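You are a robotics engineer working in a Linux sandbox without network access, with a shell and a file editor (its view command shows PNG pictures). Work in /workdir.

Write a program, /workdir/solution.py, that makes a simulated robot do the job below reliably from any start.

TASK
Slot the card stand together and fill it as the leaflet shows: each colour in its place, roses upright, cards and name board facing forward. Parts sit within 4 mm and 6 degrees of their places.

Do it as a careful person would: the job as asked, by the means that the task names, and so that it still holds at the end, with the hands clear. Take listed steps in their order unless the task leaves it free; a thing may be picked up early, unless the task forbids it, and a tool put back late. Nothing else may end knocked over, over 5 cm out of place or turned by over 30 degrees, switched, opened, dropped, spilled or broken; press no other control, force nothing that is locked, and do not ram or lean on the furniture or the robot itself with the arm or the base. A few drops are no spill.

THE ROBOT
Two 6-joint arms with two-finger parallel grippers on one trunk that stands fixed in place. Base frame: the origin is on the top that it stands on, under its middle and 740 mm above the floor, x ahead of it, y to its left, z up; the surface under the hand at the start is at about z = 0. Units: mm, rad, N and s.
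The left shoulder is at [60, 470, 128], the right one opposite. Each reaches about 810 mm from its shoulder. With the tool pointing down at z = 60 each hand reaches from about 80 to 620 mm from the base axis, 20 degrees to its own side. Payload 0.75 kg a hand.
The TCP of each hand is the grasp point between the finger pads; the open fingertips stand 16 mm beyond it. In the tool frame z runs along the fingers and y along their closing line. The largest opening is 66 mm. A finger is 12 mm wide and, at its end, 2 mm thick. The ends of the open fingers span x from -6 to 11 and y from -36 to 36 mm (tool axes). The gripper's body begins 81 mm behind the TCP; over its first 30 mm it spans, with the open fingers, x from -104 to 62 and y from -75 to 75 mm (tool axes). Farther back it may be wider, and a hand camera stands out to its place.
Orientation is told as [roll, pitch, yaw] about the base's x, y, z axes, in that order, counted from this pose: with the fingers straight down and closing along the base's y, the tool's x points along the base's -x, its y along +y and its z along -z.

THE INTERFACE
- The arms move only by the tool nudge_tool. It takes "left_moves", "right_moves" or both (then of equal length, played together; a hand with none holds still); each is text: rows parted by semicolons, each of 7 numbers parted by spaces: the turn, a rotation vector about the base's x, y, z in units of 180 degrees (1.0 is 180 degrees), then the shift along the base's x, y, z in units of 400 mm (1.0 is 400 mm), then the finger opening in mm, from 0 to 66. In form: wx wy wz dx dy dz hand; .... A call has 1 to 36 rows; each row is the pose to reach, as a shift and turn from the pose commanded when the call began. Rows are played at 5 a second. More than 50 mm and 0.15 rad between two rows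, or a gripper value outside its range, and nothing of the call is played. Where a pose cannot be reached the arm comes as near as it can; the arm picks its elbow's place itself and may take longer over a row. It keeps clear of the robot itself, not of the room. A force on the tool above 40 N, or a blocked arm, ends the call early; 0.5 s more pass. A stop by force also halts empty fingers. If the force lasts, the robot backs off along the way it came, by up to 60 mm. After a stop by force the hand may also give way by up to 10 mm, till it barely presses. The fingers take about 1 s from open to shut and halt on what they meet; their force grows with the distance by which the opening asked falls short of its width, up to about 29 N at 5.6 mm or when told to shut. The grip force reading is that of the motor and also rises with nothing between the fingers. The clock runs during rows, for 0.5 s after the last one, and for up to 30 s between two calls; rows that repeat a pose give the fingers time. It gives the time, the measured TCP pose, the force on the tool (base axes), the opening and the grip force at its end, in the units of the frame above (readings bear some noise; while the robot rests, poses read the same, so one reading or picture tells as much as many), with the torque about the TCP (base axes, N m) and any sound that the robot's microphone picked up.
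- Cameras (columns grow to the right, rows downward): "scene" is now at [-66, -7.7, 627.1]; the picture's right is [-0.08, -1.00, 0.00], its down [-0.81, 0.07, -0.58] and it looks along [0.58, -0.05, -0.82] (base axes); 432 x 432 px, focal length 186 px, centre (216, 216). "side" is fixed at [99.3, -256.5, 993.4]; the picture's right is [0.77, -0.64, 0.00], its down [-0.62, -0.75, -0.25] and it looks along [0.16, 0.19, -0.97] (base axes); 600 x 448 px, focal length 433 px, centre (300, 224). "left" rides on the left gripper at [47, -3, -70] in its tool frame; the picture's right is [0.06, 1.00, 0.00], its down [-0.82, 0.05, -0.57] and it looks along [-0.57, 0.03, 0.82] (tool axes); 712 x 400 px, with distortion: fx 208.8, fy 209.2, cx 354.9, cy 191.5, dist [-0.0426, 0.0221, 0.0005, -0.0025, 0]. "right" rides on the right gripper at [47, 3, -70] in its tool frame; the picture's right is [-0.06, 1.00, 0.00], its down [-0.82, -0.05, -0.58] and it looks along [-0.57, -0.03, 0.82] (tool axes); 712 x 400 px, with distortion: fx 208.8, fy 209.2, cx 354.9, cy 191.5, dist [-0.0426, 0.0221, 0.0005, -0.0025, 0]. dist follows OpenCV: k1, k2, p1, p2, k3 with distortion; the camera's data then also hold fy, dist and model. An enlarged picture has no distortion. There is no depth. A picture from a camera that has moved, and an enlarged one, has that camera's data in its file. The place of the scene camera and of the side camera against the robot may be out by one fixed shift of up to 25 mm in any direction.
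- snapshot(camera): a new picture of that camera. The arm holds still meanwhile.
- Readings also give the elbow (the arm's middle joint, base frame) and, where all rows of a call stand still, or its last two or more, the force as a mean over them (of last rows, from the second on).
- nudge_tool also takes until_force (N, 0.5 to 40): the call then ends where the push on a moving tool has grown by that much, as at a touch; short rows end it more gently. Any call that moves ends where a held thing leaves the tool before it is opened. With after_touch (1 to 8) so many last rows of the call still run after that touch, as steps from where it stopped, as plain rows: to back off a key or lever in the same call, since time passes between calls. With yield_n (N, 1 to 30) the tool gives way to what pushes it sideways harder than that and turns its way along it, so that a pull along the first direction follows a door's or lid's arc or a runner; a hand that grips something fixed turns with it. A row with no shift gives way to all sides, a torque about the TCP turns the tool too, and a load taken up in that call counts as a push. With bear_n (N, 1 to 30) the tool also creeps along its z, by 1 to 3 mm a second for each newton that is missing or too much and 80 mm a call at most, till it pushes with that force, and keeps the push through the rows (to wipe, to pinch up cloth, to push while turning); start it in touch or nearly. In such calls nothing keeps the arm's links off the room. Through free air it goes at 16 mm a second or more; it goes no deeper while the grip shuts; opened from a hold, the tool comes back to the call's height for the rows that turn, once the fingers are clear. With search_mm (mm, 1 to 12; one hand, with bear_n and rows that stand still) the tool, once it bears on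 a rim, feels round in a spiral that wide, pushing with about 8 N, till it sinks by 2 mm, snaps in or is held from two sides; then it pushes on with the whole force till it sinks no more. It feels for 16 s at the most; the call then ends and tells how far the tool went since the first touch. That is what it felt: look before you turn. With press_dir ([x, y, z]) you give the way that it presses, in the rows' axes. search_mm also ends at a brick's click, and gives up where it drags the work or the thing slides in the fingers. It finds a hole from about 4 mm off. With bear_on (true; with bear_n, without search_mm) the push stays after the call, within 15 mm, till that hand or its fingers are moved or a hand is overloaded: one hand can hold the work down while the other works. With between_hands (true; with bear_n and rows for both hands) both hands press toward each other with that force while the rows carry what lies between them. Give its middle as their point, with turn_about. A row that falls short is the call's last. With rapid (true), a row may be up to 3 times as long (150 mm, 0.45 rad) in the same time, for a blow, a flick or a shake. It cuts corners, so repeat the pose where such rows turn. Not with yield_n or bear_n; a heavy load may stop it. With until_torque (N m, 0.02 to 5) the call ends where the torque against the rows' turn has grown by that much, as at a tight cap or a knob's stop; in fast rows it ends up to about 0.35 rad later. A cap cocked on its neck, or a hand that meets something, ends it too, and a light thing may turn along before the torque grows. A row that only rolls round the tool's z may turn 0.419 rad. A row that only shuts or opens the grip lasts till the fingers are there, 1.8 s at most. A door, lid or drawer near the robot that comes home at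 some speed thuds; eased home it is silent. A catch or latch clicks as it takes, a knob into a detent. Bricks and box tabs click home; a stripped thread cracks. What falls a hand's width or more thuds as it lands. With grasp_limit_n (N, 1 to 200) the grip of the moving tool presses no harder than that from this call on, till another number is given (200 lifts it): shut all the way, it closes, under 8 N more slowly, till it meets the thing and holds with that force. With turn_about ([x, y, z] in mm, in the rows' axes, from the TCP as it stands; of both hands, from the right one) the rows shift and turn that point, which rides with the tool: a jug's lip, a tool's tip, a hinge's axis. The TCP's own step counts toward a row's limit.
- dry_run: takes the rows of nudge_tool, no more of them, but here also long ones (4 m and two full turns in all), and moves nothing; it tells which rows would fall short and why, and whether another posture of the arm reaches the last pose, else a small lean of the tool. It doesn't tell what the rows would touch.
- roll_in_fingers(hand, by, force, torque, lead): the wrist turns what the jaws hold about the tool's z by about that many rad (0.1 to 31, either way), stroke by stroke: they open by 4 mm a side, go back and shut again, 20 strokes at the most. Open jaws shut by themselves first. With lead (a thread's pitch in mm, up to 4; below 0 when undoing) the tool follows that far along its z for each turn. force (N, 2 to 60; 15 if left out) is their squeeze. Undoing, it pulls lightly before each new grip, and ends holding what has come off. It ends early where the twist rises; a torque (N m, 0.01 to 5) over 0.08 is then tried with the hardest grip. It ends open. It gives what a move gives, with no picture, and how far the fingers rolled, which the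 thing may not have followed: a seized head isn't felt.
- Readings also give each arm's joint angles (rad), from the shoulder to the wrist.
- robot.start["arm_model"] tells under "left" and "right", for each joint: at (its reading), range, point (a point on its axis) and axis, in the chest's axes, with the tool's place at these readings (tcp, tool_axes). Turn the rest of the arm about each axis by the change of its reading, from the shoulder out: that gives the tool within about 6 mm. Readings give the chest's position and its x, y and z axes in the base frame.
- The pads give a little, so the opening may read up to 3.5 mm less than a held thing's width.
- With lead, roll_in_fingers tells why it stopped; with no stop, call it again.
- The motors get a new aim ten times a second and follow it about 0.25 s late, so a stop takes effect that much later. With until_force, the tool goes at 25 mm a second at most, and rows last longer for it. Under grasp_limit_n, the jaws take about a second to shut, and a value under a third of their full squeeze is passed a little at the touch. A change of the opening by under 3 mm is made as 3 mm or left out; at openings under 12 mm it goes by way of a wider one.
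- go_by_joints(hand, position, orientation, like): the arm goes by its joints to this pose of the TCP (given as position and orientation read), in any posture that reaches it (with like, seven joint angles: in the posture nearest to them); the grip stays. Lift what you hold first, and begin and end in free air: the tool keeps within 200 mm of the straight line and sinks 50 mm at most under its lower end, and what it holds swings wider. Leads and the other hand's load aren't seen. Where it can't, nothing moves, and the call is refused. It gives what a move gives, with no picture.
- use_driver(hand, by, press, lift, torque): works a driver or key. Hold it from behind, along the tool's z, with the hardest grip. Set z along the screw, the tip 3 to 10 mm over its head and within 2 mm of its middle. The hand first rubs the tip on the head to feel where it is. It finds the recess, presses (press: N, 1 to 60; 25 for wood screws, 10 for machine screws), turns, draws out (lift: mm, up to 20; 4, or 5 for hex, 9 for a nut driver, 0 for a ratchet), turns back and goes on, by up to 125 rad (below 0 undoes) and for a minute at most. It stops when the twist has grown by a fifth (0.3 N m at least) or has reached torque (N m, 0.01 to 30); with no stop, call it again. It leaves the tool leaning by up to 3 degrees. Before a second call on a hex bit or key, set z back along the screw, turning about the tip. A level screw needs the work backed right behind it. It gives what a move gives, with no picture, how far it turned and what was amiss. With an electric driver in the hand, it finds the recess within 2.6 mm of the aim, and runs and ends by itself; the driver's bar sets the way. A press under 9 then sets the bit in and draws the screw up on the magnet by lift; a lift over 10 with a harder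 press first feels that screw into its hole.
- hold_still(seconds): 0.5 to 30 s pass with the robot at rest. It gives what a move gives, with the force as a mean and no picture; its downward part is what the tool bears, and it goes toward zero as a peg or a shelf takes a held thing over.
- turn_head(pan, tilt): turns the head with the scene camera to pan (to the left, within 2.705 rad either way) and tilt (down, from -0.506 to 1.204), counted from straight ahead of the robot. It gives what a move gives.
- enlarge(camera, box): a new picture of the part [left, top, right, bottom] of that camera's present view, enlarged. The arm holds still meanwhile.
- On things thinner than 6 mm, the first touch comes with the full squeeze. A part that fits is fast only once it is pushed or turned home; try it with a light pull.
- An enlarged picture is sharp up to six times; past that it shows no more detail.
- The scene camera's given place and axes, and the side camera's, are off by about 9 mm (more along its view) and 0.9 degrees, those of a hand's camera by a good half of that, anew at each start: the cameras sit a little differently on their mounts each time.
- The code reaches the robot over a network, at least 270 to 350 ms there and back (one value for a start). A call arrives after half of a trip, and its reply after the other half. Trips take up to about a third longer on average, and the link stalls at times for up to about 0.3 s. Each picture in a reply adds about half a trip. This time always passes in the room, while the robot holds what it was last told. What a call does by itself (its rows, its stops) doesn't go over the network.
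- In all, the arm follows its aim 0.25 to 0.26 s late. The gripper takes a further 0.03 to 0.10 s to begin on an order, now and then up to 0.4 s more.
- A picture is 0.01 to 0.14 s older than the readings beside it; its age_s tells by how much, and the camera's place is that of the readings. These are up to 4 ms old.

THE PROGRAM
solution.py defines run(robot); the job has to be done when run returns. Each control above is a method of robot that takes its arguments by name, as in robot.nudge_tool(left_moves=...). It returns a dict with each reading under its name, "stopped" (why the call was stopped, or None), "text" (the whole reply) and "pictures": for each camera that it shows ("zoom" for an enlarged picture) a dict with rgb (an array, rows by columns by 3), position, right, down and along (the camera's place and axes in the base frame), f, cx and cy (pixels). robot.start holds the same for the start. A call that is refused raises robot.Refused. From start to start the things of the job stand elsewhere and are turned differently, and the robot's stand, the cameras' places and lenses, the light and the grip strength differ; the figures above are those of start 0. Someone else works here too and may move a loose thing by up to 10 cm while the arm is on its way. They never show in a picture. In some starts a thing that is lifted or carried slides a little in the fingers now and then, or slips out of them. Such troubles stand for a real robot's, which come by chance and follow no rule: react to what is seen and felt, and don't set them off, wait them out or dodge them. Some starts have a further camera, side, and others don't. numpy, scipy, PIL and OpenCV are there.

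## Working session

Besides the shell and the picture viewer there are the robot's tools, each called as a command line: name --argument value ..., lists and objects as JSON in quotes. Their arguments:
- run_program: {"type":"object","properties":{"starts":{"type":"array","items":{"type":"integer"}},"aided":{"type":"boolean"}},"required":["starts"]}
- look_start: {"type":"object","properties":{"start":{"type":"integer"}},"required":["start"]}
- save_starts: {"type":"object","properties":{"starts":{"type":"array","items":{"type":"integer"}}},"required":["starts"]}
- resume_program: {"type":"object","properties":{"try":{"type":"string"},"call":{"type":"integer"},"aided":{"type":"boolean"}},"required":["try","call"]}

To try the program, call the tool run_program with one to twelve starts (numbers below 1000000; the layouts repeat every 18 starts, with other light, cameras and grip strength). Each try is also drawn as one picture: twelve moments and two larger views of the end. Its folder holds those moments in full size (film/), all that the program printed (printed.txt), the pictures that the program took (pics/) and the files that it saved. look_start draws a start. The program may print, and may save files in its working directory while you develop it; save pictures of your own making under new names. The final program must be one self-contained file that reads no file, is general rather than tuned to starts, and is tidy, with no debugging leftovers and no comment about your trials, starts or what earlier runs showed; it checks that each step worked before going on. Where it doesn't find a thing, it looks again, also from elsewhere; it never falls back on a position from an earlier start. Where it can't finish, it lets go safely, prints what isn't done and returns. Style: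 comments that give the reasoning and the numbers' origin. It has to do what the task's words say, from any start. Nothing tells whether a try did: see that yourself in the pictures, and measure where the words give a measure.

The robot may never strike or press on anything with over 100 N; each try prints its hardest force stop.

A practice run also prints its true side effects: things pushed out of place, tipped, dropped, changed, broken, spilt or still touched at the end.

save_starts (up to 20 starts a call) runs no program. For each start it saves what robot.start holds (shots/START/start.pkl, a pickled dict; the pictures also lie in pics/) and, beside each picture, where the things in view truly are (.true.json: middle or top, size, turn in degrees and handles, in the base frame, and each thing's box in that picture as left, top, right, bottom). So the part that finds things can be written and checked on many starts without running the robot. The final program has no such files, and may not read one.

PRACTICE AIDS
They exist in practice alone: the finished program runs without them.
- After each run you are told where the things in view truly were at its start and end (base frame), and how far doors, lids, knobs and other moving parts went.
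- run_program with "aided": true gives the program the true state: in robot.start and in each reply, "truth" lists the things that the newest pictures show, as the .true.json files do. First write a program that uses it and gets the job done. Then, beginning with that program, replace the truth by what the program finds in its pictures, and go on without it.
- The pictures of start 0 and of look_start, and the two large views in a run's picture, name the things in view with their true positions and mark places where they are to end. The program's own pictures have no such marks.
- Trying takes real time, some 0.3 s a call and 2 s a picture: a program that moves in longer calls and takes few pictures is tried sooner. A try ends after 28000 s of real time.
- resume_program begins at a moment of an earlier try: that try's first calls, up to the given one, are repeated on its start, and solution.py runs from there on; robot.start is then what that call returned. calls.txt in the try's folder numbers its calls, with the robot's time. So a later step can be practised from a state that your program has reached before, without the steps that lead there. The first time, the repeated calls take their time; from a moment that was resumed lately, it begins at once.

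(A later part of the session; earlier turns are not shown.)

```bash
cd /workdir; cat dev/p7_job.py
```

```text
# ----------------------------------------------------------------------------
# The job
# ----------------------------------------------------------------------------

# The leaflet's steps 6 to 8, as seen from the front: the back row first, left before right.
CARD_ORDER = ("purple", "red", "blue", "green", "pink", "yellow")
# Where the panels' seats put the bottoms of the crosspieces: (y, z) in the frame of the base.
RAIL_AT, BOARD_AT = (55, 94), (-59, 20)
LEDGES_AT = {"front": (-36, 23), "middle": (-3, 53), "back": (30, 83)}


def seats_of(kit):
    """The leaflet's steps."""
    panels = [Seat(f"{name} panel", kit.panels, [], pose((x, 0, PANEL_FOOT)), (13,), early=1.5)
              for name, x in (("left", -PANEL_X), ("right", PANEL_X))]
    # The rail passes the posts' tops, then its notches go over the seats.
    rail = Seat("back rail", [kit.rail], panels, pose((0, *RAIL_AT)), (30, 14))
    # A ledge comes in from the front until it touches the tall posts behind it, which line it
    # up with the posts in front; then its notches go over the seats.
    ledges = [Seat(f"{name} ledge", kit.ledges, panels, pose((0, *at)), (15, 7), bias=0.5, entry=(0, -12, 46))
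              for name, at in LEDGES_AT.items()]
    # Upright, the finger behind the back ledge would not fit in front of the rail. The lean
    # moves its notches forward by 0.8 mm and their front ends down by 1.6 mm.
    ledges[2].lean, ledges[2].bias, ledges[2].early, ledges[2].gates = 7 * DEG, 0.9, 5.1, (16.6, 8.6)
    # The finger behind the board meets the front ledge if it goes all the way down.
    board = Seat("name board", [kit.board], panels, pose((0, *BOARD_AT)), (18, 6), early=2.5)
    # The ledges end at the back of their play, so a card that toppled backward in its slot could
    # be 4 mm off. Let go against the slot's front wall, it stays there.
    places = [(ledge, x) for ledge in ledges[::-1] for x in (-CARD_X, CARD_X)]
    cards = [Seat(f"{colour} card", [card for card in kit.cards if card.name == colour], [ledge],
                  ledge.local @ pose((x, 0, LEDGE.high[2] - CARD_DEPTH)), (CARD_DEPTH,), early=2, lean=3 * DEG)
             for colour, (ledge, x) in zip(CARD_ORDER, places)]
    return [*panels, rail, *ledges, board, *cards]


class Failed(Exception):
    """A step did not work out."""


class Job:
    def __init__(self, robot):
        self.cell = Cell(robot)
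        self.model, self.arms = self.cell.model, self.cell.arms
        self.kit = Finder(self.cell)
        self.base = self.kit.base
        self.planner = Planner(self.cell, self.kit.things)
        self.prints = dict.fromkeys([*self.kit.cards, self.kit.board], 0.0)
        self.seats = []
        self.setbacks = 0       # in the step at hand
        self.doubtful = {}      # parts that have to be sought, with where each was last known

    # ---- getting about and looking ----

    def go(self, arm, goal):
        """Travel to a posture; the other arm makes way if it has to."""
        try:
            path = self.planner.route(arm, goal)
        except Blocked:
            other = self.cell.other(arm)
            self.cell.travel(other, self.planner.route(other, parked(other)))
            path = self.planner.route(arm, goal)
        self.cell.travel(arm, path)

    def make_way(self, arm, tools):
        """Send the other arm off if it is empty and near where this one is about to work."""
        other = self.cell.other(arm)
        bulk = other.bulk(other.wanted[None], WIDEST)[0]
        if other.held is None and self.planner.room(arm, arm.posture(np.array(tools)), WIDEST, bulk, arm.load).min() < 20:
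            self.go(other, parked(other))

    def park(self):
        for arm in self.arms:
            self.go(arm, parked(arm))

    def fit(self, views, bodies, tag=''):
        quality = self.model.fit(views, bodies)
        for view in views:  #DEV
            n = draw(self.model, view, bodies, tag + '_' + view.camera.name)  #DEV
        say(' fit', n, tag, ' '.join('%s %.2f/%d' % (b.name[:6], *q) for b, q in quality.items() if q[1] > 0))  #DEV
        return quality

    def look_from(self, arm, centre, elevation, heading=None, distances=(300, 380)):
        """Turn a hand's camera on a point, at about this angle to the vertical, and along this
        heading or else away from the shoulder. Tells whether there was a place to look from."""
        # Until its errors are known, the hand may be 30 mm from where it is read.
        postures = self.planner.viewpoints(arm, centre, distances, 45)
        heading = unit((centre - arm.shoulder[:3, 3] if heading is None else heading) * [1, 1, 0])
        wish = np.sin(elevation * DEG) * heading - np.cos(elevation * DEG) * UP
        if len(postures):
            tools = arm.chain(postures)[-1]
            self.go(arm, postures[(tools[:, :3, 2] @ wish - 0.1 * abs(postures[:, 5])).argmax()])
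        return len(postures) > 0

    # ---- the survey ----

    def search(self):
        """Find what stands on the table with the scene camera, and failing that with the
        hands' cameras. Gives the things that are not found."""
        self.park()
        # Six overlapping tiles enlarge the workplace about 2.5 times.
        tiles = [box(*xs, *ys, 0, 40) for xs in ((-80, 320), (260, 680)) for ys in ((-620, -150), (-230, 230), (150, 560))]
        views, missing = [self.cell.picture(self.cell.scene, tile) for tile in tiles], self.kit.roots
        for _ in range(2):
            missing = [root for root in missing if not self.kit.locate(root, views, self.doubtful)]
        self.read_prints(views)
        for x, arm in itertools.product((330, 170), self.arms):
            if missing and arm.held is None:
                centre = np.array([x, 200 * arm.side, 80])
                self.look_from(arm, centre, 15)
                views = [self.cell.picture(arm.camera, box(-size, size, -size, size, -80, 0) + centre) for size in (400, 170)]
                missing = [root for root in missing if not self.kit.locate(root, views, self.doubtful)]
                self.go(arm, parked(arm))
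        return missing

    def read_prints(self, views):
        """Gather what shows of the cards' and the board's faces; the side with the print counts as the front."""
        for part in self.prints:
            self.prints[part] += sum(self.kit.read_print(view, part) for view in views if not part.fallen)
            if self.prints[part] < 0:
                self.prints[part] *= -1
                self.model.turn_round(part)

    def find_front(self, part):
        """Look at a card or the board from either side until it is clear which has the print."""
        for arm, side in sorted(itertools.product(self.arms, (1, -1)), key=lambda view: np.linalg.norm(
                (view[0].shoulder - part.world @ pose((0, -200 * view[1], 0)))[:3, 3])):
            if (self.prints.get(part, 1) < 0.7 and arm.held is None
                    and self.look_from(arm, part.corners.mean(0), 40, side * part.world[:3, 1], (200, 280, 360))):
                views = [self.cell.picture(arm.camera, points) for points in (None, part.corners)]
                self.fit_part(views, part, self.near(part), 'front')
                self.read_prints(views)
        if self.prints.get(part, 1) < 0.3:
            raise Failed(f"the front of the {part.name} does not show")

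    def fit_fingers(self, arm):
        """The fingers show how the camera sits on its hand. Tells whether both were found. They are so
        close that they may be far off in the picture, so the fit starts from several places."""
        def trial(shift):
            arm.camera.local = arm.camera.local @ pose(shift)
            return min(share for share, _ in self.fit([view], arm.fingers, 'fingers').values())

        view, before = self.cell.picture(arm.camera), self.model.state()
        shifts = [(x, 0, z) for x in (0, -6, 6) for z in (0, -9, 9)]
        found = self.model.best_of((functools.partial(trial, shift) for shift in shifts), 0.55) > 0.42
        if not found:
            self.model.restore(before)
        return found

    def calibrate(self, arm):
        """Learn an arm's errors from what its own camera sees in three postures."""
        near = self.kit.cards if arm is self.cell.left else [*self.kit.ledges, self.kit.board]
        bodies, fingers, good = [body for body in self.kit.things if body is not self.kit.leaflet], [], 0
        for things, elevation in zip(itertools.cycle((near, near, [self.base])), (15, 55, 35, 35, 70, 15)):
            points = np.concatenate([thing.corners for thing in things])
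            self.look_from(arm, points.mean(0), elevation)
            if self.fit_fingers(arm):
                fingers = arm.fingers
            views, before = [self.cell.picture(arm.camera), self.cell.picture(arm.camera, points)], self.model.state()
            if self.model.best_of((lambda: matching(self.fit(views, bodies + fingers, 'cal'), bodies),) * 3, 0.7) < 0.6:
                self.model.restore(before)
                continue
            self.read_prints(views)
            good += 1
            if good == 3:
                break
        say(arm.name, arm.zero_errors / DEG, tw(inv(arm.shoulder) @ arm.mount.local), tw(inv(arm.lens) @ arm.camera.local))  #DEV
        self.go(arm, parked(arm))
        if not fingers or good < 2:
            raise Failed(f"the {arm.name} hand's camera does not show what it should")

    # ---- planning ----

    def place_of(self, seat):
        """Where a seat truly is: its supports have some play."""
        nominal = self.base.world @ seat.local
        if not seat.supports:
            return nominal
        feet = seat.parts[0].kind.feet
        moves = np.array([apply(inv(nominal) @ support.part.world @ inv(support.local) @ seat.local, foot) - foot
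                          for support, foot in zip(itertools.cycle(seat.supports), feet)])
        return nominal @ flat(*moves[:, :2].mean(0), (moves[1, 1] - moves[0, 1]) / np.ptp(feet[:, 0]))

    def target(self, seat):
        """The pose that a part is aimed at."""
        return self.place_of(seat) @ pose((0, seat.bias, 0), (seat.lean, 0, 0))

    def spare(self, seat):
        """The parts that are still to be had for a seat."""
        return [part for part in seat.parts if all(part is not other.part for other in self.seats)]

    def choose(self, seat):
        """The plan for a seat. Of like parts it gets the one that leaves the best for the seats after it."""
        def cost(other, part):
            try:
                return self.planner.choose(other, self.target(other), [part]).cost
            except Blocked:
                return 100 if other is seat else 30     # a later seat may find the way cleared

        parts = self.spare(seat)
        if len(parts) > 1 and not self.cell.holder:
            later = [other for other in self.seats if other is not seat and other.part is None and other.parts is seat.parts]
            costs = [[cost(other, part) for part in parts] for other in (seat, *later)]
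            parts = [parts[linear_sum_assignment(costs)[1][0]]]
        return self.planner.choose(seat, self.target(seat), parts)

    def rehearse(self):
        """What speaks against building the stand on the base as it now counts."""
        state, total = self.model.state(), 0.0
        for seat in self.seats:
            try:
                plan = self.choose(seat)
                total, seat.part = total + plan.cost, plan.part
                say('  plan', seat.name, describe(plan))  #DEV
            except Blocked:
                say('  plan', seat.name, 'BLOCKED')  #DEV
                total, seat.part = total + 100, self.spare(seat)[0]
            seat.part.parent, seat.part.local = self.base, seat.local
        for seat in self.seats:
            seat.part = None
        self.model.restore(state)
        return total

    def choose_front(self):
        """The base is the same from both sides. The front that faces the robot is the easier to see."""
        costs = []
        for _ in range(2):
            costs.append(self.rehearse() - 4 * self.base.world[:3, 1] @ unit(self.base.world[:3, 3]))
            self.model.turn_round(self.base)
        say('fronts', costs)  #DEV
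        if costs[1] < costs[0]:
            self.model.turn_round(self.base)

    # ---- taking ----

    def holder_of(self, part):
        return next((arm for arm in self.arms if part.parent is arm.hand), None)

    def rehang(self, part, parent, local):
        if not part.fallen and not self.holder_of(part):
            part.home = part.parent, part.local
        self.model.reset(part, parent, local, spread(0, 0))

    def loosen_grip(self, arm, sigma):
        """Allow for the held part having moved between the pads; sigma is in tool axes."""
        self.model.loosen(arm.held, sigma, inv(arm.held.local) @ pose(TIP))

    def near(self, part):
        """The bodies that show where a part is: itself, what it rests on, and their neighbours."""
        bodies = [body for body in self.kit.things if body is not self.kit.leaflet]
        return [body for body in bodies if np.linalg.norm((body.world - part.world)[:3, 3]) < 160]

    def unsettle(self, bodies):
        """Allow for things having been nudged, as they are when a neighbour is taken."""
        for body in bodies:
            if self.holder_of(body):
                self.loosen_grip(self.holder_of(body), spread((2, 0.1, 2), (0.2, 2, 0.2)))
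            elif body.parent:
                self.model.loosen(body, body.kind.play)
            else:
                self.model.loosen(body, spread((2.5, 2.5, body.fallen), (body.fallen, body.fallen, 1.2)),
                                  inv(body.world) @ pose(body.middle))

    def fit_part(self, views, part, others, tag=''):
        """Fit a part and other bodies. Where the part matches poorly, the fit starts again from
        other guesses: a held part may have slid down or swung between the pads, a standing one leans."""
        model, bodies = self.model, [part, *(body for body in others if body is not part)]
        holder, guesses = self.holder_of(part), [part.local]
        if holder:
            down = holder.hand.world[2, :3] * [-1, 0, -1]
            guesses += [pose(TIP + down * slide, (0, swing * DEG, 0)) @ pose(-TIP) @ part.local for slide, swing in
                        ((0, 0), (9, 0), (18, 0), (27, 0), (36, 0), (4, 20), (4, -20), (4, 40), (4, -40))]
        elif part.parent:
            guesses += [inv(part.parent.world) @ part.tipped(lean * part.kind.tip) for lean in (1, 0, -1)]
        before, best = model.state(), None
        for rank, guess in enumerate(guesses + [part.local] * (4 - len(guesses))):
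            model.restore(before)
            part.local = guess
            if rank and holder:
                self.loosen_grip(holder, spread((5, 0.1, 5), (0.5, 6, 0.3)))
            quality = model.fit(views, bodies, [bodies, [part]])
            # The further a guess is from what was expected, the more it has to gain.
< truncated lines 284-433 >
...-TIP) @ part.local @ inv(first) @ pose(TIP)),  #DEV
                'base', tw(self.base.world)[[0, 1, 5]], 'F', arm.force, arm.width)  #DEV
            self.check_stand(quality)
            if quality[part][0] < 0.33:
                self.miss(part, "is not seen in the fingers")
            return views

        def lower(height):
            cell.slide(arm, UP * (height - self.misses(seat, part)[:, 2].mean()), 4, may_turn=False)

        def passed(gate):
            return self.misses(seat, part)[:, 2].max() < gate - 1.2

        first = part.local  #DEV
        tools = np.array([seat.arrival(self.target(seat)), self.target(seat)]) @ inv(part.local)
        self.make_way(arm, [*tools, backed(tools[1], APPROACH)])
        self.go(arm, arm.posture(tools[0]))
        HOOK(self, 'arrived', arm)  #DEV
        cameras = [*self.watch(arm, seat, points), arm.camera, cell.scene]
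        self.loosen_grip(arm, spread((2, 0.1, 2), (0.2, 2, 0.2)))
        self.model.loosen(self.base, spread((1, 1, 0), (0, 0, 0.5)))
        self.read_prints(look('above'))
        if abs(self.misses(seat, part)[:, :2]).max() > 40:
            raise Failed(f"the {seat.name} is not held as it should be")
        line_up(9, 2)
        for attempt in range(10):
            look('near')
            line_up(0, 0.5)
            start = self.misses(seat, part)[:, :2]
            say('  start', self.misses(seat, part).ravel())  #DEV
            for gate in seat.gates:
                lower(max(gate - 4, seat.early))
                if not passed(gate):
                    say('  push', self.misses(seat, part).ravel())  #DEV
                    cell.slide(arm, -3 * UP, may_turn=False)
                look('gate%d' % gate)
                if not passed(gate):
                    say(' CAUGHT', seat.name, gate)  #DEV
                    drift += 0.7 * np.clip(self.misses(seat, part)[:, :2] - start - drift, -1.5, 1.5)
                    # A part that has tilted is wedged, and would take a panel up with it.
                    height = self.misses(seat, part)[:, 2].max() + 1
                    if np.ptp(self.misses(seat, part)[:, 2]) > 2:
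                        cell.line(arm, seat.raised(self.target(seat), height) @ inv(part.local), 4)
                    cell.slide(arm, UP * (seat.hover - self.misses(seat, part)[:, 2].mean() + 5), 5)
                    cell.line(arm, seat.raised(self.target(seat), seat.hover, 12) @ inv(part.local))
                    break
            else:
                break
        else:
            raise Failed(f"the {seat.name} would not go in")
        if self.misses(seat, part)[:, 2].mean() > seat.early + 1:
            lower(seat.early)
        say('  end', self.misses(seat, part).ravel())  #DEV
        self.model.reset(part, self.base, inv(self.base.world) @ self.place_of(seat), spread((1, 1, 2), (3, 1.5, 1)))
        self.doubtful[part] = part.middle
        self.let_go(arm)
        self.model.loosen(self.base, spread((1, 1, 0), (0, 0, 0.5)))
        for support in seat.supports:
            self.model.loosen(support.part, spread((0.3, 0.5, 0.5), 0.5))
        quality = self.fit_part([cell.picture(camera, part.corners) for camera in cameras], part, stand, 'done')
        say('PLACED', seat.name, 'attempts', attempt + 1, tw(inv(seat.local) @ part.local), quality[part])  #DEV
        if quality[part][0] < 0.45 or not self.seated(seat, part):
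            self.miss(part, "does not sit right")
        del self.doubtful[part]
        seat.part = part

    def seated(self, seat, part):
        """The task allows 4 mm and 6 degrees; the pictures tell to within about 1 mm."""
        feet = apply(inv(self.place_of(seat)) @ part.world, part.kind.feet) - part.kind.feet
        return np.linalg.norm(feet, axis=1).max() < 3 and angle_between(self.base.world @ seat.local, part.world) < 5.5 * DEG

    def check_stand(self, quality):
        """A part that is in full view shows more than a seventh of its edges, however faint they are."""
        if matching(quality, self.kit.group(self.base)) < 0.5:
            raise Failed("the stand is not where it was")
        for seat in self.seats:
            if seat.part and quality[seat.part][1] > 45 and quality[seat.part][0] < 0.15:
                self.miss(seat.part, "has left its place")

    def fill(self, seat):
        """One step of the leaflet, from wherever an earlier go at it has left the part."""
        holder, parts = self.cell.holder, self.spare(seat)
        if holder and holder.held not in parts:
            self.set_down(holder)
        part = holder.held if holder else max(parts, key=lambda part: part.fallen)
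        if part.fallen:
            self.pick_up(part)
        self.find_front(part)
        for _ in range(4):
            plan = self.choose(seat)
            say('=====', seat.name, describe(plan), time.process_time())  #DEV
            self.fetch(plan)
            if plan.final:
                seat.parts = [plan.part]
                return self.place(self.cell.holder, seat)
        raise Failed(f"the {seat.name} cannot be got the right way up")

    # ---- setbacks ----

    def miss(self, part, words):
        self.doubtful[part] = part.middle
        raise Failed(f"the {part.name} {words}")

    def lose(self, part):
        say('LOST', part.name, tw(part.world))  #DEV
        self.doubtful.setdefault(part, part.middle)
        self.rehang(part, None, AWAY)
        part.fallen = True

    def withdraw(self, arm):
        """Get a hand out from among the things: straight up with a load, back along the fingers without."""
        for each in self.arms:
            if each.held and each.held.parent is each.hand and each.width < EMPTY:
                self.lose(each.held)
            if each.held and each.held.parent is not each.hand:
                each.held = None
        if arm.held is None:
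            self.cell.grip(arm, min(max(arm.opening, arm.width + 8), WIDEST))
        if self.planner.room(arm, arm.angles[None], arm.width, self.planner.surroundings(arm), arm.load)[0] < MARGIN:
            tool = arm.chain(arm.wanted)[-1]
            ways = np.array([shifted(tool, UP * far) if arm.held else backed(tool, far) for far in (APPROACH, 45, 20)])
            for goal in ways[slack(arm.posture(ways)) > -0.05][:1]:
                self.cell.line(arm, goal, 8)

    def views_of(self, points, elevation):
        """Pictures of some points from the scene camera and from each free hand."""
        free = [arm for arm in self.arms if arm.held is None and self.look_from(arm, points.mean(0), elevation)]
        return [self.cell.picture(camera, points) for camera in (self.cell.scene, *(arm.camera for arm in free))]

    def seek(self, part, seat):
        """Find a part that is in doubt. It may be where it stood last, or in its seat;
        else it has fallen, and lies any way round."""
        model, centre = self.model, self.doubtful[part] * [1, 1, 0]
        others = [thing for thing in self.kit.things if thing not in (part, self.kit.leaflet) and not is_away(thing)]

        def fitted(parent, local, sigma):
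            model.reset(part, parent, local, sigma, pose(part.shape.middle))
            return matching(self.fit_part(views, part, [], 'seek'), [part], 12)

        self.lose(part)
        for reach, elevation in ((100, 25), (100, 50), (220, 35), (450, 15)):
            views = self.views_of(box(-1, 1, -1, 1, 0, 1) * (reach + 50, reach + 50, 100) + centre, elevation)
            self.fit(views, others, 'stock')
            lost = model.state()
            if model.best_of(functools.partial(fitted, *place, part.kind.play + spread(1.5, 1))
                             for place in (part.home, (self.base, seat.local))) > 0.62:
                part.fallen = False
                return
            model.restore(lost)
            guesses = resting_poses(model, views, part, self.planner.obstacles(part), centre, reach, 6)
            if model.best_of(functools.partial(fitted, None, guess, spread(4, 4)) for guess in guesses) > 0.3:
                views = self.views_of(part.corners, 35)
                model.loosen(part, spread(2, 2), pose(part.shape.middle))
                if self.kit.orient(views, part) > 0.55:
                    say('FOUND', part.name, part.middle, part.world[:3, :3].ravel())  #DEV
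                    return
            self.lose(part)
        raise Failed(f"the {part.name} is not to be found")

    def find_edge(self):
        """Where the blue table gives way to the grey floor behind the robot."""
        self.park()
        strip = np.moveaxis(np.mgrid[-220:0, -300:301:20, 0:1][..., 0], 0, -1)
        view = self.cell.picture(self.cell.scene, strip.reshape(-1, 3))
        seen = view.colours(view.pixels(strip))
        blueness = np.median(seen[..., 2] / (seen[..., 0] + 1), axis=1)
        steps = blueness[8:] - blueness[:-8]
        say('EDGE', strip[steps.argmax() + 4, 0, 0], steps.max())  #DEV
        if steps.max() < 0.1:
            raise Failed("the table's edge does not show")
        self.planner.edge = strip[steps.argmax() + 4, 0, 0]

    def drag(self, part):
        if part.shape is CARD:
            self.find_edge()
        arm, tools = self.planner.dragging(part)
        say('===== drag', part.name, arm.name, tools[0, :3, 2], tools[:, :2, 3].round().tolist())  #DEV
        self.make_way(arm, tools)
        arm.opening = 0
        self.go(arm, arm.posture(backed(tools[0], APPROACH)))
        self.cell.line(arm, backed(tools[0], DIP))
        arm.learn_sag(0.7)
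        self.doubtful[part] = part.middle + (tools[-1] - tools[0])[:3, 3]
        # At 1.8 N/mm, the arm presses with about 8 N.
        tools = [backed(tools[0], DIP), *shifted(tools, -4.5 * UP), shifted(tools[-1], 45 * UP)]
        self.cell.follow(arm, arm.posture(np.array([tool for a, b in zip(tools, tools[1:]) for tool in spaced(a, b, 7, 0.1)])))
        raise Failed(f"the {part.name} had to be drawn out")

    def pick_up(self, part):
        """Take a fallen part, and turn it to the scene camera until it is clear which way round it is."""
        if not self.holder_of(part):
            arm, grasp = self.planner.rescue(part) or self.drag(part)
            say('===== rescue', part.name, arm.name, grasp.width, apply(grasp.tool, TIP), grasp.tool[:3, 2])  #DEV
            self.take(arm, part, grasp)
        arm = self.holder_of(part)
        self.go(self.cell.other(arm), parked(self.cell.other(arm)))
        for _ in range(3):
            self.go(arm, self.planner.display(arm))
            views = [self.cell.picture(camera, part.corners) for camera in (self.cell.scene, arm.camera)]
            self.unsettle([part])
            self.fit_part(views, part, [], 'shown')
            self.unsettle([part])
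            share = self.kit.orient(views, part)
            say('SHOWN', share, part.world[:3, :3].ravel())  #DEV
            # A plain back does not tell which way up the print is.
            if share > 0.5 and (part not in self.prints or (inv(part.world) @ self.cell.scene.world)[1, 3] < 0):
                part.fallen = False
                return
        raise Failed(f"it does not show which way round the {part.name} is")

    def set_down(self, arm):
        part, tool = arm.held, self.planner.free_spot(arm)
        self.go(arm, arm.posture(shifted(tool, UP * 50)))
        self.cell.line(arm, tool, 8)
        self.lose(part)
        self.let_go(arm)
        raise Failed(f"the {part.name} had to be put down")

    def recover(self):
        """Draw back, and see afresh where everything is."""
        for arm in sorted(self.arms, key=lambda arm: arm.held is not None):
            self.withdraw(arm)
        if not self.seats:
            return
        for root in self.search():
            if isinstance(root, Part):
                self.doubtful.setdefault(root, root.middle)
        for part in list(self.doubtful):
            seat = min((seat for seat in self.seats if part in seat.parts and seat.part in (part, None)),
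                       key=lambda seat: seat.part is None)
            if self.holder_of(part):
                part.fallen |= self.setbacks > 2
            else:
                self.seek(part, seat)
                bears = any(other.part and seat in other.supports for other in self.seats)
                standing = part.parent is self.base and all(support.part for support in seat.supports)
                seat.part = part if standing and (bears or self.seated(seat, part)) else None
            del self.doubtful[part]

    # ---- the whole ----

    def prepare(self):
        missing = self.search()
        if missing:
            raise Failed("not found: " + ", ".join(root.name for root in missing))
        self.planner.mark_neighbours()
        for arm in self.arms:
            self.calibrate(arm)
        say(np.round(list(self.prints.values()), 1))  #DEV
        self.seats = seats_of(self.kit)
        self.choose_front()

    def step(self):
        """Do the next thing, and tell whether that was the last."""
        holder, empty = self.cell.holder, [seat for seat in self.seats if seat.part is None]
        if not self.seats:
            self.prepare()
        elif empty:
            # A part that is in hand goes in before an earlier step is put right, if it can.
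            self.fill(min(empty, key=lambda seat: not (holder and holder.held in seat.parts
                                                       and all(support.part for support in seat.supports))))
        else:
            self.park()
            stand = self.kit.group(self.base)
            self.check_stand(self.fit([self.cell.picture(self.cell.scene, np.concatenate([body.corners for body in stand]))],
                                      stand, 'final'))
            return True
        return False

    def work(self):
        # 13 steps leave room for as many setbacks again and more.
        for _ in range(40):
            try:
                checkpoint(self, str(sum(seat.part is not None for seat in self.seats)))  #DEV
                if self.setbacks:
                    self.recover()
                if self.step():
                    return
                self.setbacks = 0
            except (Failed, Stopped, Blocked) as trouble:
                say('SETBACK', repr(trouble))  #DEV
                print("Setback:", trouble)
                self.setbacks += 1
                if self.setbacks > 7:
                    break
        self.give_up()

    def give_up(self):
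        for action in (*(functools.partial(self.withdraw, arm) for arm in self.arms),
                       lambda: self.cell.holder and self.set_down(self.cell.holder), self.park):
            with contextlib.suppress(Failed, Stopped, Blocked):
                action()
        print("Not done:", ", ".join(seat.name for seat in self.seats if seat.part is None)
              or ("the last check" if self.seats else "any of the steps"))


def run(robot):
    Job(robot).work()
```

```bash
cd /workdir; cat dev/p4_arm.py dev/h_dev.py
```

```text
# ----------------------------------------------------------------------------
# Arms. Link lengths are those of robot.start["arm_model"]. The readings are off by
# fixed errors (of the arm's mount and of each joint's zero), which the fit learns.
# ----------------------------------------------------------------------------

SHOULDER = np.array([60.0, 470, 128])
# For each joint: the step to it from the one before, and its axis.
JOINTS = [((0, 0, 0), 2), ((0, 0, 0), 1), ((60, 0, 300), 1), ((0, 0, 0), 2), ((0, 0, 300), 1), ((0, 0, 0), 2)]
UPPER, LOWER, WRIST = np.hypot(60, 300), 300.0, 200.0
ZERO_DOUBT = (1.6, 0.6, 0.6, 3.5, 2.0, 2.2)     # degrees; the wrist is off by most
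# Within the joints' ranges, and clear of a straight elbow or wrist and of a wrist right above the shoulder.
JOINT_LOW = np.array([-2.6, -1.05, 0.33, -1.9, 0.25, -3.0])
JOINT_HIGH = np.array([2.6, 1.17, 2.85, 1.9, 2.15, 3.0])
DOWN = np.diag([-1.0, 1, -1])       # the tool's axes at roll = pitch = yaw = 0
# Friction holds a joint this far (rad) behind its command, whichever way it goes.
DEAD_BAND = np.array([3, 11, 6, 4, 5, 4]) / 1000
LEVERS = np.array([500, 500, 400, 200, 250, 120])   # mm that the hand or its load goes for a radian


def link_poses(angles):
    """Each joint's pose against the one before; angles may be a stack of postures."""
    angles = np.asarray(angles, float)
    links = np.zeros(angles.shape + (4, 4)) + np.eye(4)
    for joint, (step, axis) in enumerate(JOINTS):
        i, j = (axis + 1) % 3, (axis + 2) % 3
        link = links[..., joint, :, :]
        link[..., i, i] = link[..., j, j] = np.cos(angles[..., joint])
        link[..., j, i] = np.sin(angles[..., joint])
        link[..., i, j] = -link[..., j, i]
        link[..., :3, 3] = step
    return links


def chain_poses(mount, angles):
    """Poses of the six links and of the tool."""
    links = np.moveaxis(link_poses(angles), -3, 0)
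    return list(itertools.accumulate([mount, *links, pose((0, 0, WRIST))], np.matmul))[1:]


def joint_angles(mount, tools):
    """The elbow-up posture for each tool pose; out of reach, the elbow comes out straight."""
    local = inv(mount) @ tools
    wrist = local[..., :3, 3] - WRIST * local[..., :3, 2]
    far = np.linalg.norm(wrist, axis=-1)
    lean = np.arctan2(np.hypot(wrist[..., 0], wrist[..., 1]), wrist[..., 2])
    at_shoulder, at_wrist = (np.arccos(np.clip((a * a + far ** 2 - b * b) / (2 * a * far), -1, 1))
                             for a, b in ((UPPER, LOWER), (LOWER, UPPER)))
    angles = np.zeros(far.shape + (6,))
    angles[..., 0] = np.arctan2(wrist[..., 1], wrist[..., 0])
    angles[..., 1] = lean - at_shoulder - np.arctan2(60, 300)
    angles[..., 2] = lean + at_wrist - angles[..., 1]
    rest = np.swapaxes(chain_poses(np.eye(4), angles)[2][..., :3, :3], -1, -2) @ local[..., :3, :3]
    angles[..., 3] = np.arctan2(rest[..., 1, 2], rest[..., 0, 2])
    angles[..., 4] = np.arccos(np.clip(rest[..., 2, 2], -1, 1))
    angles[..., 5] = np.arctan2(rest[..., 2, 1], -rest[..., 2, 0])
    return angles


def slack(angles):
    """How far (rad) a posture is inside the limits."""
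    return np.minimum(angles - JOINT_LOW, JOINT_HIGH - angles).min(-1)


def camera_pose(picture):
    axes = Rotation.from_matrix(np.c_[picture["right"], picture["down"], picture["along"]]).as_matrix()
    return pose(picture["position"], axes)


class Stopped(Exception):
    """A move was cut short: by a force on the tool, a pose out of reach, or the load leaving it."""


class Arm:
    def __init__(self, model, name, start):
        self.model, self.name = model, name
        self.side = 1 if name == "left" else -1
        self.shoulder = pose(SHOULDER * [1, self.side, 1])
        self.mount = parent = model.add(Frame("mount", None, self.shoulder), spread(2.5, (0.4, 0.4, 0.8)))
        self.links, self.zeros = [], []
        for (_, axis), doubt in zip(JOINTS, ZERO_DOUBT):
            self.links.append(model.add(Frame("link", parent, np.eye(4))))
            parent = model.add(Frame("zero", self.links[-1], np.eye(4)), spread(0, doubt), free=[3 + axis])
            self.zeros.append(parent)
        flange = model.add(Frame("flange", parent, pose((0, 0, WRIST))))
        self.hand = model.add(Frame("hand", flange, np.eye(4)), self.WOBBLE)
        self.aim = self.tool_reading(start)
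        self.lens = inv(self.aim) @ camera_pose(start["pictures"][name])
        self.camera = model.add(Frame(name, self.hand, self.lens), spread((4, 4, 7), 0.5))
        self.fingers = [model.add(Frame("finger", self.hand, np.eye(4), FINGERS[side])) for side in (1, -1)]
        for finger, side in zip(self.fingers, (1, -1)):
            model.add(Frame("root", finger, np.eye(4), FINGER_ROOTS[side]))
        for parent, shape in ((self.hand, PALM), (self.zeros[3], FOREARM), (self.zeros[1], UPPER_ARM)):
            model.add(Frame("arm", parent, np.eye(4), shape))
        self.angles = joint_angles(self.shoulder, self.aim)
        # The rows count from the commanded pose, which no reading tells: it is kept here.
        self.aim[:3, :3] = DOWN
        self.wanted = self.angles           # the posture that the last command was to give
        self.way = np.zeros(6)              # the way in which each joint went last
        self.sag = np.zeros(6)              # by how much the command has to make up for gravity
        self.opening = WIDEST
        self.held = None
        self.read(start)

    WOBBLE = spread(0.35, 0.08)     # what the fixed errors leave unexplained

    def tool_reading(self, reply):
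        axes = Rotation.from_euler("xyz", reply[self.name + "_orientation"]).as_matrix()
        return pose(reply[self.name + "_position"], axes @ DOWN)

    def set_tool(self, reading):
        before = chain_poses(self.shoulder, self.angles)[-1]
        moved = np.linalg.norm(twist(inv(before) @ reading) * [1, 1, 1, 200, 200, 200])
        self.model.fade(self.hand, np.exp(-(moved + 1) / 150), self.WOBBLE)
        self.angles = joint_angles(self.shoulder, reading)
        self.set_links(self.angles)

    def set_links(self, angles):
        for link, local in zip(self.links, link_poses(angles)):
            link.local = local

    def read(self, reply):
        self.set_tool(self.tool_reading(reply))
        self.width = reply[self.name + "_width"]
        self.force = np.array(reply[self.name + "_force"], float)
        for finger, side in zip(self.fingers, (1, -1)):
            finger.local = pose((0, side * self.width / 2, 0))

    @property
    def zero_errors(self):
        return np.array([turn_vector(zero.local)[axis] for zero, (_, axis) in zip(self.zeros, JOINTS)])

    def posture(self, tools):
        """The joint readings at which the tool truly has these poses."""
        return joint_angles(self.mount.world, tools @ inv(self.hand.local)) - self.zero_errors

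    def chain(self, angles):
        """Where the links and the tool truly are at these joint readings."""
        poses = chain_poses(self.mount.world, angles + self.zero_errors)
        return poses[:-1] + [poses[-1] @ self.hand.local]

    def command(self, angles, may_turn=True):
        """The pose to ask for so that the joints go on to these readings."""
        step = angles - self.wanted
        self.way = np.where(may_turn & (abs(step) > 3e-4), np.sign(step), self.way)
        self.wanted = angles
        return chain_poses(self.shoulder, angles + self.sag + self.way * DEAD_BAND)[-1]

    def learn_sag(self, share):
        """After a move through free air, what the joints fall short by is put down to gravity."""
        self.sag = np.clip(self.sag + share * (self.wanted - self.angles), -0.06, 0.06)

    def rows(self, aims):
        """The text for nudge_tool that leads through these commanded poses."""
        steps = [np.r_[turn_vector(aim[:3, :3] @ self.aim[:3, :3].T) / np.pi, (aim - self.aim)[:3, 3] / 400]
                 for aim in aims]
        return ";".join(" ".join(f"{value:.6f}" for value in step) + f" {self.opening:.1f}" for step in steps)

    def bulk(self, postures, width, load=None):
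        """The pieces of forearm, hand and load at each posture."""
        poses = self.chain(postures)
        hand = hand_pieces(width) if load is None else np.r_[hand_pieces(width), load]
        return np.concatenate([carried(poses[3], FOREARM.solid), carried(poses[-1], hand)], 1)

    @property
    def load(self):
        return None if self.held is None else apply(self.held.local, self.held.shape.solid)


def spaced(first, last, step, turn_step):
    """Poses from after the first to the last, in even steps of at most this size."""
    way = twist(inv(first) @ last)
    count = int(np.ceil(max(np.linalg.norm(way[:3]) / step, np.linalg.norm(way[3:]) / turn_step, 1e-6)))
    return [between(first, last, (k + 1) / count) for k in range(count)]


class Cell:
    """The robot with its cameras, and the model that is kept in step with it."""

    def __init__(self, robot):
        self.robot, self.model = robot, Model()
        start = robot.start
        self.left, self.right = self.arms = [Arm(self.model, name, start) for name in ("left", "right")]
        self.scene = self.model.add(Frame("scene", None, camera_pose(start["pictures"]["scene"])),
                                    spread((13, 13, 20), 0.8))
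        self.lenses = {camera: View(start["pictures"][camera.name], camera)
                       for camera in (self.scene, self.left.camera, self.right.camera)}
        self.gains = {camera: view.gain() for camera, view in self.lenses.items()}

    def other(self, arm):
        return self.arms[arm is self.left]

    @property
    def holder(self):
        return next((arm for arm in self.arms if arm.held), None)

    def play(self, arm, aims):
        """Send commanded poses, with rows put in between where they are far apart."""
        aims = [step for before, aim in zip([arm.aim] + aims, aims) for step in spaced(before, aim, 45, 0.14)]
        # 20 rows turn by less than half a turn, so the rotation vectors never wrap.
        for first in range(0, len(aims), 20):
            batch = aims[first:first + 20]
            reply = self.robot.nudge_tool(**{arm.name + "_moves": arm.rows(batch)})
            arm.aim = batch[-1]
            for each in self.arms:
                each.read(reply)
            if reply["stopped"] or "out of reach" in reply["text"]:
                say('STOPPED', reply['stopped'], tw(arm.hand.world), arm.force, arm.width)  #DEV
                # After a stop the commanded pose is the measured one.
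                arm.aim, arm.wanted, arm.way = arm.tool_reading(reply), arm.angles, np.zeros(6)
                raise Stopped(reply["stopped"] or "a pose was out of reach")
            if any(each.held and each.width < EMPTY for each in self.arms):
                raise Stopped("the held part has left the fingers")

    def follow(self, arm, postures, may_turn=True):
        self.play(arm, [arm.command(angles, may_turn) for angles in postures])

    def travel(self, arm, path):
        """Go from posture to posture, easing in and out so that the soft joints keep to the way."""
        postures = []
        for first, last in zip(path, path[1:]):
            count = int(np.linalg.norm((last - first) * LEVERS) / 30) + 3
            postures += [first + (last - first) * (1 - np.cos(np.pi * (k + 1) / count)) / 2 for k in range(count)]
        self.follow(arm, postures)
        arm.learn_sag(0.8)

    def line(self, arm, goal, step=12, may_turn=True):
        """Move the tool straight to a true pose."""
        self.follow(arm, arm.posture(np.array(spaced(arm.chain(arm.wanted)[-1], goal, step, 0.1))), may_turn)

    def slide(self, arm, shift, step=12, may_turn=True):
        """Shift the tool from where it was last sent."""
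        self.line(arm, shifted(arm.chain(arm.wanted)[-1], shift), step, may_turn)

    def grip(self, arm, opening):
        arm.opening = opening
        self.play(arm, [arm.aim] * 2)

    def dip(self, arm, back, goal, onward):
        """Draw back to one posture, then come in to the goal with each joint going the way in
        which it is to go on. Coming in the same way each time leaves the joints' friction in
        the same state, so what is missed once can be made up for the next time. Joints that
        would hardly move, or the wrong way, are drawn back further and come in early."""
        way = np.where(onward - goal < -1e-3, -1, 1)
        run_up = np.maximum(way * (goal - back), 0)
        rests = np.array([1, 0.77, 0.55, 0.32, 0.18, 0.09, 0])[:, None]
        way_in = goal - way * (rests * run_up + np.maximum(2 * rests - 1, 0) * np.maximum(DEAD_BAND - run_up, 0))
        self.follow(arm, [*np.linspace(arm.wanted, way_in[0], 4)[1:], *way_in])

    def settle(self, arm, tools, points, tolerance, tries=5):
        """Dip until points of the tool are near enough (mm) to their goals. The three poses of
        the tool are those that the dip comes from, ends at, and is to go on to. Gives False
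        where something seems to hold the tool up: a free dip falls short by under 6 mm."""
        back, goal, _ = tools
        line = unit((goal - back)[:3, 3])
        for count in range(tries):
            self.dip(arm, *arm.posture(np.array(tools)))
            misses = apply(goal, points) - apply(arm.hand.world, points)
            along = misses @ line
            across = np.linalg.norm(misses - np.outer(along, line), axis=1).max()
            say('  dip across %.2f' % across, 'along', along, 'joints', (arm.wanted - arm.angles) * 1000, 'way', arm.way.astype(int), 'sag', arm.sag * 1000)  #DEV
            if max(across, along.max()) > 6:
                return False
            # The joints stick and slip, so a dip ends anywhere within 2 mm along its line.
            excess = max(across / tolerance, abs(along).max() / 2.2)
            if excess < 1 + 0.15 * count or count == tries - 1:
                return True
            arm.learn_sag(0.9 if across > 2 or abs(along).max() > 4 else 0.5)

    def picture(self, camera, points=None):
        """An enlarged picture that shows these points, or else the whole view."""
        lens = self.lenses[camera]
        corner, size = (np.zeros(2), lens.size) if points is None else lens.window(points)
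        reply = self.robot.enlarge(camera=camera.name, box=[int(round(edge)) for edge in (*corner, *corner + size)])
        picture = reply["pictures"]["zoom"]
        for arm in self.arms:
            if camera is arm.camera:
                # The arm creeps between readings; the picture tells where it was by then.
                say('   creep', tw(inv(arm.chain(arm.angles)[-1]) @ arm.chain(joint_angles(arm.shoulder, camera_pose(picture) @ inv(arm.lens)))[-1]), arm.name)  #DEV
                arm.set_tool(camera_pose(picture) @ inv(arm.lens))
        return View(picture, camera, self.gains[camera])

# ---- dev helpers
import re,pickle,time,os,sys
np.set_printoptions(suppress=True,linewidth=250,precision=2)
LOG=open('log.txt','w')
def say(*a): print(*a,file=LOG,flush=True)
def tw(p): t=twist(p);return np.r_[t[:3],t[3:]/DEG].round(2)
def dg(t): return np.r_[t[:3],t[3:]/DEG].round(2)
COUNT=[0]
def draw(model,view,bodies,tag=''):
    im=view.rgb[...,::-1].copy();im=(255*(im/255.)**.8).astype('u1')
    s=model.samples(view,bodies,spacing=8,most=16) if bodies else []
    if len(s):
        p,q=edge_candidates(view,s,5);o,m=nearest(p,q,np.zeros(len(s)),1.0)
        for u,k in zip(s.pixel,m): cv2.circle(im,tuple((u*8).round().astype(int)),7,(0,255,0) if k>.2 else (0,0,255),-1,cv2.LINE_AA,3)
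    os.makedirs('fit',exist_ok=True);COUNT[0]+=1;cv2.imwrite('fit/%03d_%s.jpg'%(COUNT[0],tag.replace(' ','_')),im,[cv2.IMWRITE_JPEG_QUALITY,88]);return COUNT[0]
def scene_from_truth(m,truth):
    fl=spread([1,1,0],[0,0,.7]);B={};th={}
    for t in truth: th.setdefault(t['name'],[]).append(t)
    F=lambda t,z=0:flat(t['centre'][0],t['centre'][1],t['yaw']*DEG,z)
    def add(n,par,loc,sh,col,sg): B[n]=m.add((Part if isinstance(sh,Kind) else Frame)(n,par,loc,sh,col),sg);return B[n]
    b=F(th['card stand base'][0])
    if -b[:2,1]@[-.7,1]<0: b=b@flat(0,0,np.pi)
    add('base',None,b,BASE,DARK_WOOD,fl)
    ps=th['stepped side panel'];c=np.mean([p['centre'] for p in ps],0)
    pb=add('pb',None,flat(c[0],c[1],ps[0]['yaw']*DEG),PANEL_BLOCK,DARK_WOOD,fl)
    kit={'panels':[add('panel%d'%k,pb,pose((x,0,5)),PANEL_KIND,PALE_WOOD,spread([.4,1,0],[0,.3,.3])) for k,x in enumerate((22,-22))]}
    kit['ledges']=[add('ledge%d'%k,None,F(t),LEDGE_KIND,PALE_WOOD,fl) for k,t in enumerate(th['card ledge'])]
    c=np.mean([th['name board'][0]['centre'],th['back rail'][0]['centre']],0)
    bb=add('bb',None,flat(c[0],c[1],th['name board'][0]['yaw']*DEG),BOARD_BLOCK,DARK_WOOD,fl)
    kit['board']=[add('board',bb,pose((0,-21,5)),BOARD_KIND,TEAL,spread([1,.4,0],[.5,0,.3]))]
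    kit['rail']=[add('rail',bb,pose((0,21,5)),RAIL_KIND,PALE_WOOD,spread([1,.4,0],[.5,0,.3]))]
    cs=th['greeting card'];yw=cs[0]['yaw']*DEG;c=np.mean([p['centre'] for p in cs],0)
    cb=add('cb',None,flat(c[0],c[1],yw)@pose((0,-.8,0)),CARD_BLOCK,DARK_WOOD,fl)
    for (x,y),c in zip([(x,y) for y in(-60,0,60) for x in(-54,54)],['purple','blue','red','pink','yellow','green']):
        kit[c]=[add(c,cb,pose((x,y,5)),CARD_KIND,CARD_COLOURS[c],spread([1,.5,0],[3,0,.3]))]
    return B,kit
def describe(p):
    def d(g):
        al=np.array(p.part.kind.along);tip=apply(g,TIP);return '%d/%d/%d'%(round(tip@al),round(tip[2]),round(np.degrees(np.arcsin(-g[:3,2]@al))))
    return '%s %.1f %s'%(p.arm.name[0],p.cost,d(p.grasp.tool))+('s' if p.grasp.slant else '')+('' if p.regrasp is None else '>'+d(p.regrasp.tool)+'@'+str(p.meeting[:3,3].astype(int)))+('' if p.final else ' partial')
class Counted:
    def __init__(s,robot,n=0): s.robot,s.n,s.start=robot,n,robot.start;s.t=0
    def __getattr__(s,name):
        f=getattr(s.robot,name)
        if name=='Refused': return f
        def g(**k):
            s.n+=1;r=f(**k);s.t=r.get('time',s.t)
            for line in r.get('text','').split('\n'):
                if line and not re.match(r'(time|left|right)(_[a-z_ ]+)?:|chest |head pan|(left|right) joints allow|stops so far|stopped in',line) and name!='enlarge': say('TEXT',s.n,line[:200])
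            return r
        return g
def _names(): return {id(v):k for k,v in globals().items() if isinstance(v,(type,Shape,Kind))and getattr(v,'__module__',None)==Shape.__module__}
def checkpoint(job,tag):
    names=_names();robot=job.cell.robot
    class P(pickle.Pickler):
        def persistent_id(s,o): return 'ROBOT' if o is robot else names.get(id(o))
    os.makedirs('state',exist_ok=True);P(open('state/%03d_%s.pkl'%(robot.n,tag.replace(' ','_')),'wb')).dump((job,COUNT[0]))
    say('CHECKPOINT',robot.n,tag,'t',robot.t,'wall',int(time.time()-T0))
def unpickle(path,robot=None):
    class U(pickle.Unpickler):
        def persistent_load(s,k): return robot if k=='ROBOT' else globals()[k]
    job,COUNT[0]=U(open(path,'rb')).load();return job
T0=time.time();RESUME=None
def HOOK(job,when,arm): pass
def run(robot):
    import traceback
    try:
        if RESUME: unpickle(RESUME,Counted(robot,int(os.path.basename(RESUME).split('_')[0]))).work()
        else: Job(Counted(robot)).work()
    except Exception as e:
        say(traceback.format_exc());print('CRASH',repr(e)[:200])
    else: print('DONE')
    say('END wall',int(time.time()-T0))
```

```bash
cd /workdir; sed -n 280,440p dev/p7_job.py
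```

```text
            if rank and holder:
                self.loosen_grip(holder, spread((5, 0.1, 5), (0.5, 6, 0.3)))
            quality = model.fit(views, bodies, [bodies, [part]])
            # The further a guess is from what was expected, the more it has to gain.
            score = quality[part][0] - 0.03 * min(rank, 5)
            if best is None or score > best[0]:
                best = score, quality, model.state(), rank
            if best[0] > (0.78 if rank < 1 or not holder else 0.45):
                break
        model.restore(best[2])
        for view in views:  #DEV
            n = draw(self.model, view, bodies, tag + '_' + view.camera.name)  #DEV
        say(' fit', n, tag, 'rank%d' % best[3], ' '.join('%s %.2f/%d' % (b.name[:6], *q) for b, q in best[1].items() if q[1] > 0 or b is part))  #DEV
        return best[1]

    def confirm(self, arm, part, tag=''):
        """Look at a part with the hand that is to take it; it has to be about where it is expected."""
        before, held = self.model.state(), self.holder_of(part)
        group = [part] if held else self.kit.group(part.chain()[-1])
        views = [self.cell.picture(arm.camera, points) for points in (None, part.corners)]
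        quality = self.fit_part(views, part, self.near(part), tag)
        # A thing that was moved along its length still matches in part. After a fresh search, less will do.
        least = 0.5 if self.setbacks or held or part.fallen else 0.75 if part.parent is None else 0.62
        if quality[part][0] < 0.4 or matching(quality, [body for body in group if body in quality]) < least:
            self.model.restore(before)
            self.miss(part, "is not where it was")

    def grasp(self, arm, part, grasp):
        """Close a hand on a part, wherever that is: at rest or in the other hand."""
        cell = self.cell

        def goal():
            return grasp.on(part)

        self.make_way(arm, [backed(goal(), APPROACH), goal(), shifted(goal(), UP * part.kind.rise)])
        arm.opening = grasp.opening
        self.go(arm, arm.posture(backed(goal(), APPROACH)))
        expected = goal()
        self.unsettle(self.near(part))
        self.confirm(arm, part, 'pre')
        say(' moved', tw(inv(expected) @ goal()))  #DEV
        if np.linalg.norm((goal() - expected)[:3, 3]) > 4:
            cell.line(arm, backed(goal(), APPROACH))
        cell.line(arm, backed(goal(), DIP))
        arm.learn_sag(0.7)
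        self.confirm(arm, part, 'close')
        tips = TIP + np.outer((-20, 20), (1, 0, 0))
        for count in range(3):
            free = cell.settle(arm, [backed(goal(), far) for far in (DIP, 0, -DIP)], tips, 1.2)
            self.unsettle([part])
            self.confirm(arm, part, 'at')
            say(' grasp miss', tw(pose(-TIP) @ inv(goal()) @ arm.hand.world @ pose(TIP)))  #DEV
            if np.linalg.norm(apply(goal(), tips) - apply(arm.hand.world, tips), axis=1).max() < 2.8 + count:
                break
            if not free:
                arm.learn_sag(0.4)
        else:
            self.miss(part, "does not come between the fingers")
        cell.grip(arm, 0)
        say(' width', arm.width)  #DEV
        # The pads give by up to 3.5 mm.
        if not max(grasp.width - 3.5, EMPTY) < arm.width < grasp.width + 1.5:
            self.miss(part, "has not been gripped")
        # The pads centre and square the part; where it lies along them stays as it was seen.
        off = twist(pose(-TIP) @ inv(arm.hand.world) @ goal() @ pose(TIP)) * [1, 0, 1, 0, 1, 0]
        self.rehang(part, arm.hand, pose(TIP) @ pose(off[:3], off[3:]) @ pose(-TIP) @ inv(grasp.tool))
        arm.held = part
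        self.loosen_grip(arm, spread((1, 0.4, 1), (1, 1.5, 0.7)))

    def take(self, arm, part, grasp):
        self.grasp(arm, part, grasp)
        self.cell.slide(arm, UP * part.kind.rise, 8)
        self.fit_part([self.cell.picture(arm.camera, part.corners)], part, [], 'held')
        say(' in hand', tw(pose(-TIP) @ part.local @ grasp.tool @ pose(TIP)), arm.width)  #DEV
        HOOK(self, 'lifted', arm)  #DEV

    def let_go(self, arm):
        arm.held = None
        self.cell.grip(arm, release_width(arm.width + 1))
        self.cell.line(arm, backed(arm.chain(arm.wanted)[-1], APPROACH), 8)

    def fetch(self, plan):
        """Take the part, and pass it on if the plan says so."""
        arm, part = plan.arm, plan.part
        if arm.held is None:
            self.take(arm, part, plan.grasp)
        if plan.regrasp is not None:
            self.go(arm, arm.posture(plan.meeting @ plan.grasp.tool))
            self.grasp(self.cell.other(arm), part, plan.regrasp)
            self.let_go(arm)
        if plan.turned:
            self.model.turn_round(part)

    # ---- placing ----

    def misses(self, seat, part):
        """How far the part's feet are from where they belong: two rows of x, y, z in the seat's axes."""
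        feet = part.kind.feet
        return apply(inv(self.place_of(seat)), apply(part.world, feet) - apply(self.target(seat), feet)
                     + self.place_of(seat)[:3, 3])

    def watch(self, arm, seat, points):
        """Bring the other hand's camera to where it best tells whether the part is lined up."""
        model, observer, part = self.model, self.cell.other(arm), arm.held
        stand, state = self.kit.group(self.base), model.state()
        target = self.target(seat)
        tools = np.array([target, seat.arrival(target)]) @ inv(part.local)
        course = arm.posture(np.r_[tools, backed(tools[:1], APPROACH)])
        postures = self.planner.viewpoints(observer, points.mean(0), (190, 260), 22,
                                           arm.bulk(course, part.kind.opening, arm.load))
        arm.set_links(arm.posture(seat.raised(target, seat.hover) @ inv(part.local)))
        self.loosen_grip(arm, spread(2, 2))
        for camera in (arm.camera, self.cell.scene):
            model.covariance = model.foreseen(self.cell.lenses[camera].zoomed(points), [part, *stand], 3)
        rows = model.motion(seat.supports[0].part if seat.supports else self.base, part)
        feet = np.concatenate([np.c_[np.eye(3), np.cross(foot, np.eye(3))] for foot in part.kind.feet]) @ rows
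        costs = []
        for angles in postures[self.planner.random.permutation(len(postures))[:40]]:
            observer.set_links(angles)
            left = model.foreseen(self.cell.lenses[observer.camera].zoomed(points), [part, *stand], 1.5)
            costs.append((np.sqrt(np.trace(feet @ left @ feet.T)), len(costs), angles))
        model.restore(state)
        say(' watch', len(postures), np.round([cost[0] for cost in sorted(costs)[::6]], 2))  #DEV
        for _, _, angles in sorted(costs)[:5]:
            try:
                observer.opening = WIDEST
                self.cell.travel(observer, self.planner.route(observer, angles))
                return [observer.camera]
            except Blocked:
                continue
        return []

    def place(self, arm, seat):
        cell, part, kind, stand = self.cell, arm.held, arm.held.kind, self.kit.group(self.base)
        points = np.concatenate([apply(seat.raised(self.target(seat), height), kind.shape.corners)
                                 for height in (0, seat.hover)])
        points[:, 2] = np.minimum(points[:, 2], self.target(seat)[2, 3] + seat.hover + 35)
        drift = np.zeros((2, 2))    # how far each foot has been seen to stray on the way down

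        def line_up(back, tolerance):
            aim = flat(*-drift.mean(0), (kind.feet[1] @ [[0, -1], [1, 0], [0, 0]]) @ (drift[1] - drift[0])
                       / (2 * kind.feet[1] @ kind.feet[1]))
            target = self.target(seat) @ aim
            poses = [seat.raised(target, *at) for at in ((seat.hover, back + DIP), (seat.hover, back), (seat.gates[-1],))]
            cell.settle(arm, poses @ inv(part.local), apply(part.local, kind.feet), tolerance)

        def look(tag):
            self.loosen_grip(arm, spread((0.7, 0.1, 1), (0.3, 1, 0.2)))
            self.model.loosen(self.base, spread((0.5, 0.5, 0), (0, 0, 0.3)))
            for support in seat.supports:
                self.model.loosen(support.part, spread((0.2, 0.3, 0.2), 0.2))
            views = [cell.picture(camera, points) for camera in cameras]
            quality = self.fit_part(views, part, stand, tag)
            say('  misses', self.misses(seat, part).ravel(), 'tilt', tw(inv(self.target(seat)) @ part.world)[3:], 'in hand', tw(pose(-TIP) @ part.local @ inv(first) @ pose(TIP)),  #DEV
                'base', tw(self.base.world)[[0, 1, 5]], 'F', arm.force, arm.width)  #DEV
            self.check_stand(quality)
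            if quality[part][0] < 0.33:
                self.miss(part, "is not seen in the fingers")
            return views

        def lower(height):
```

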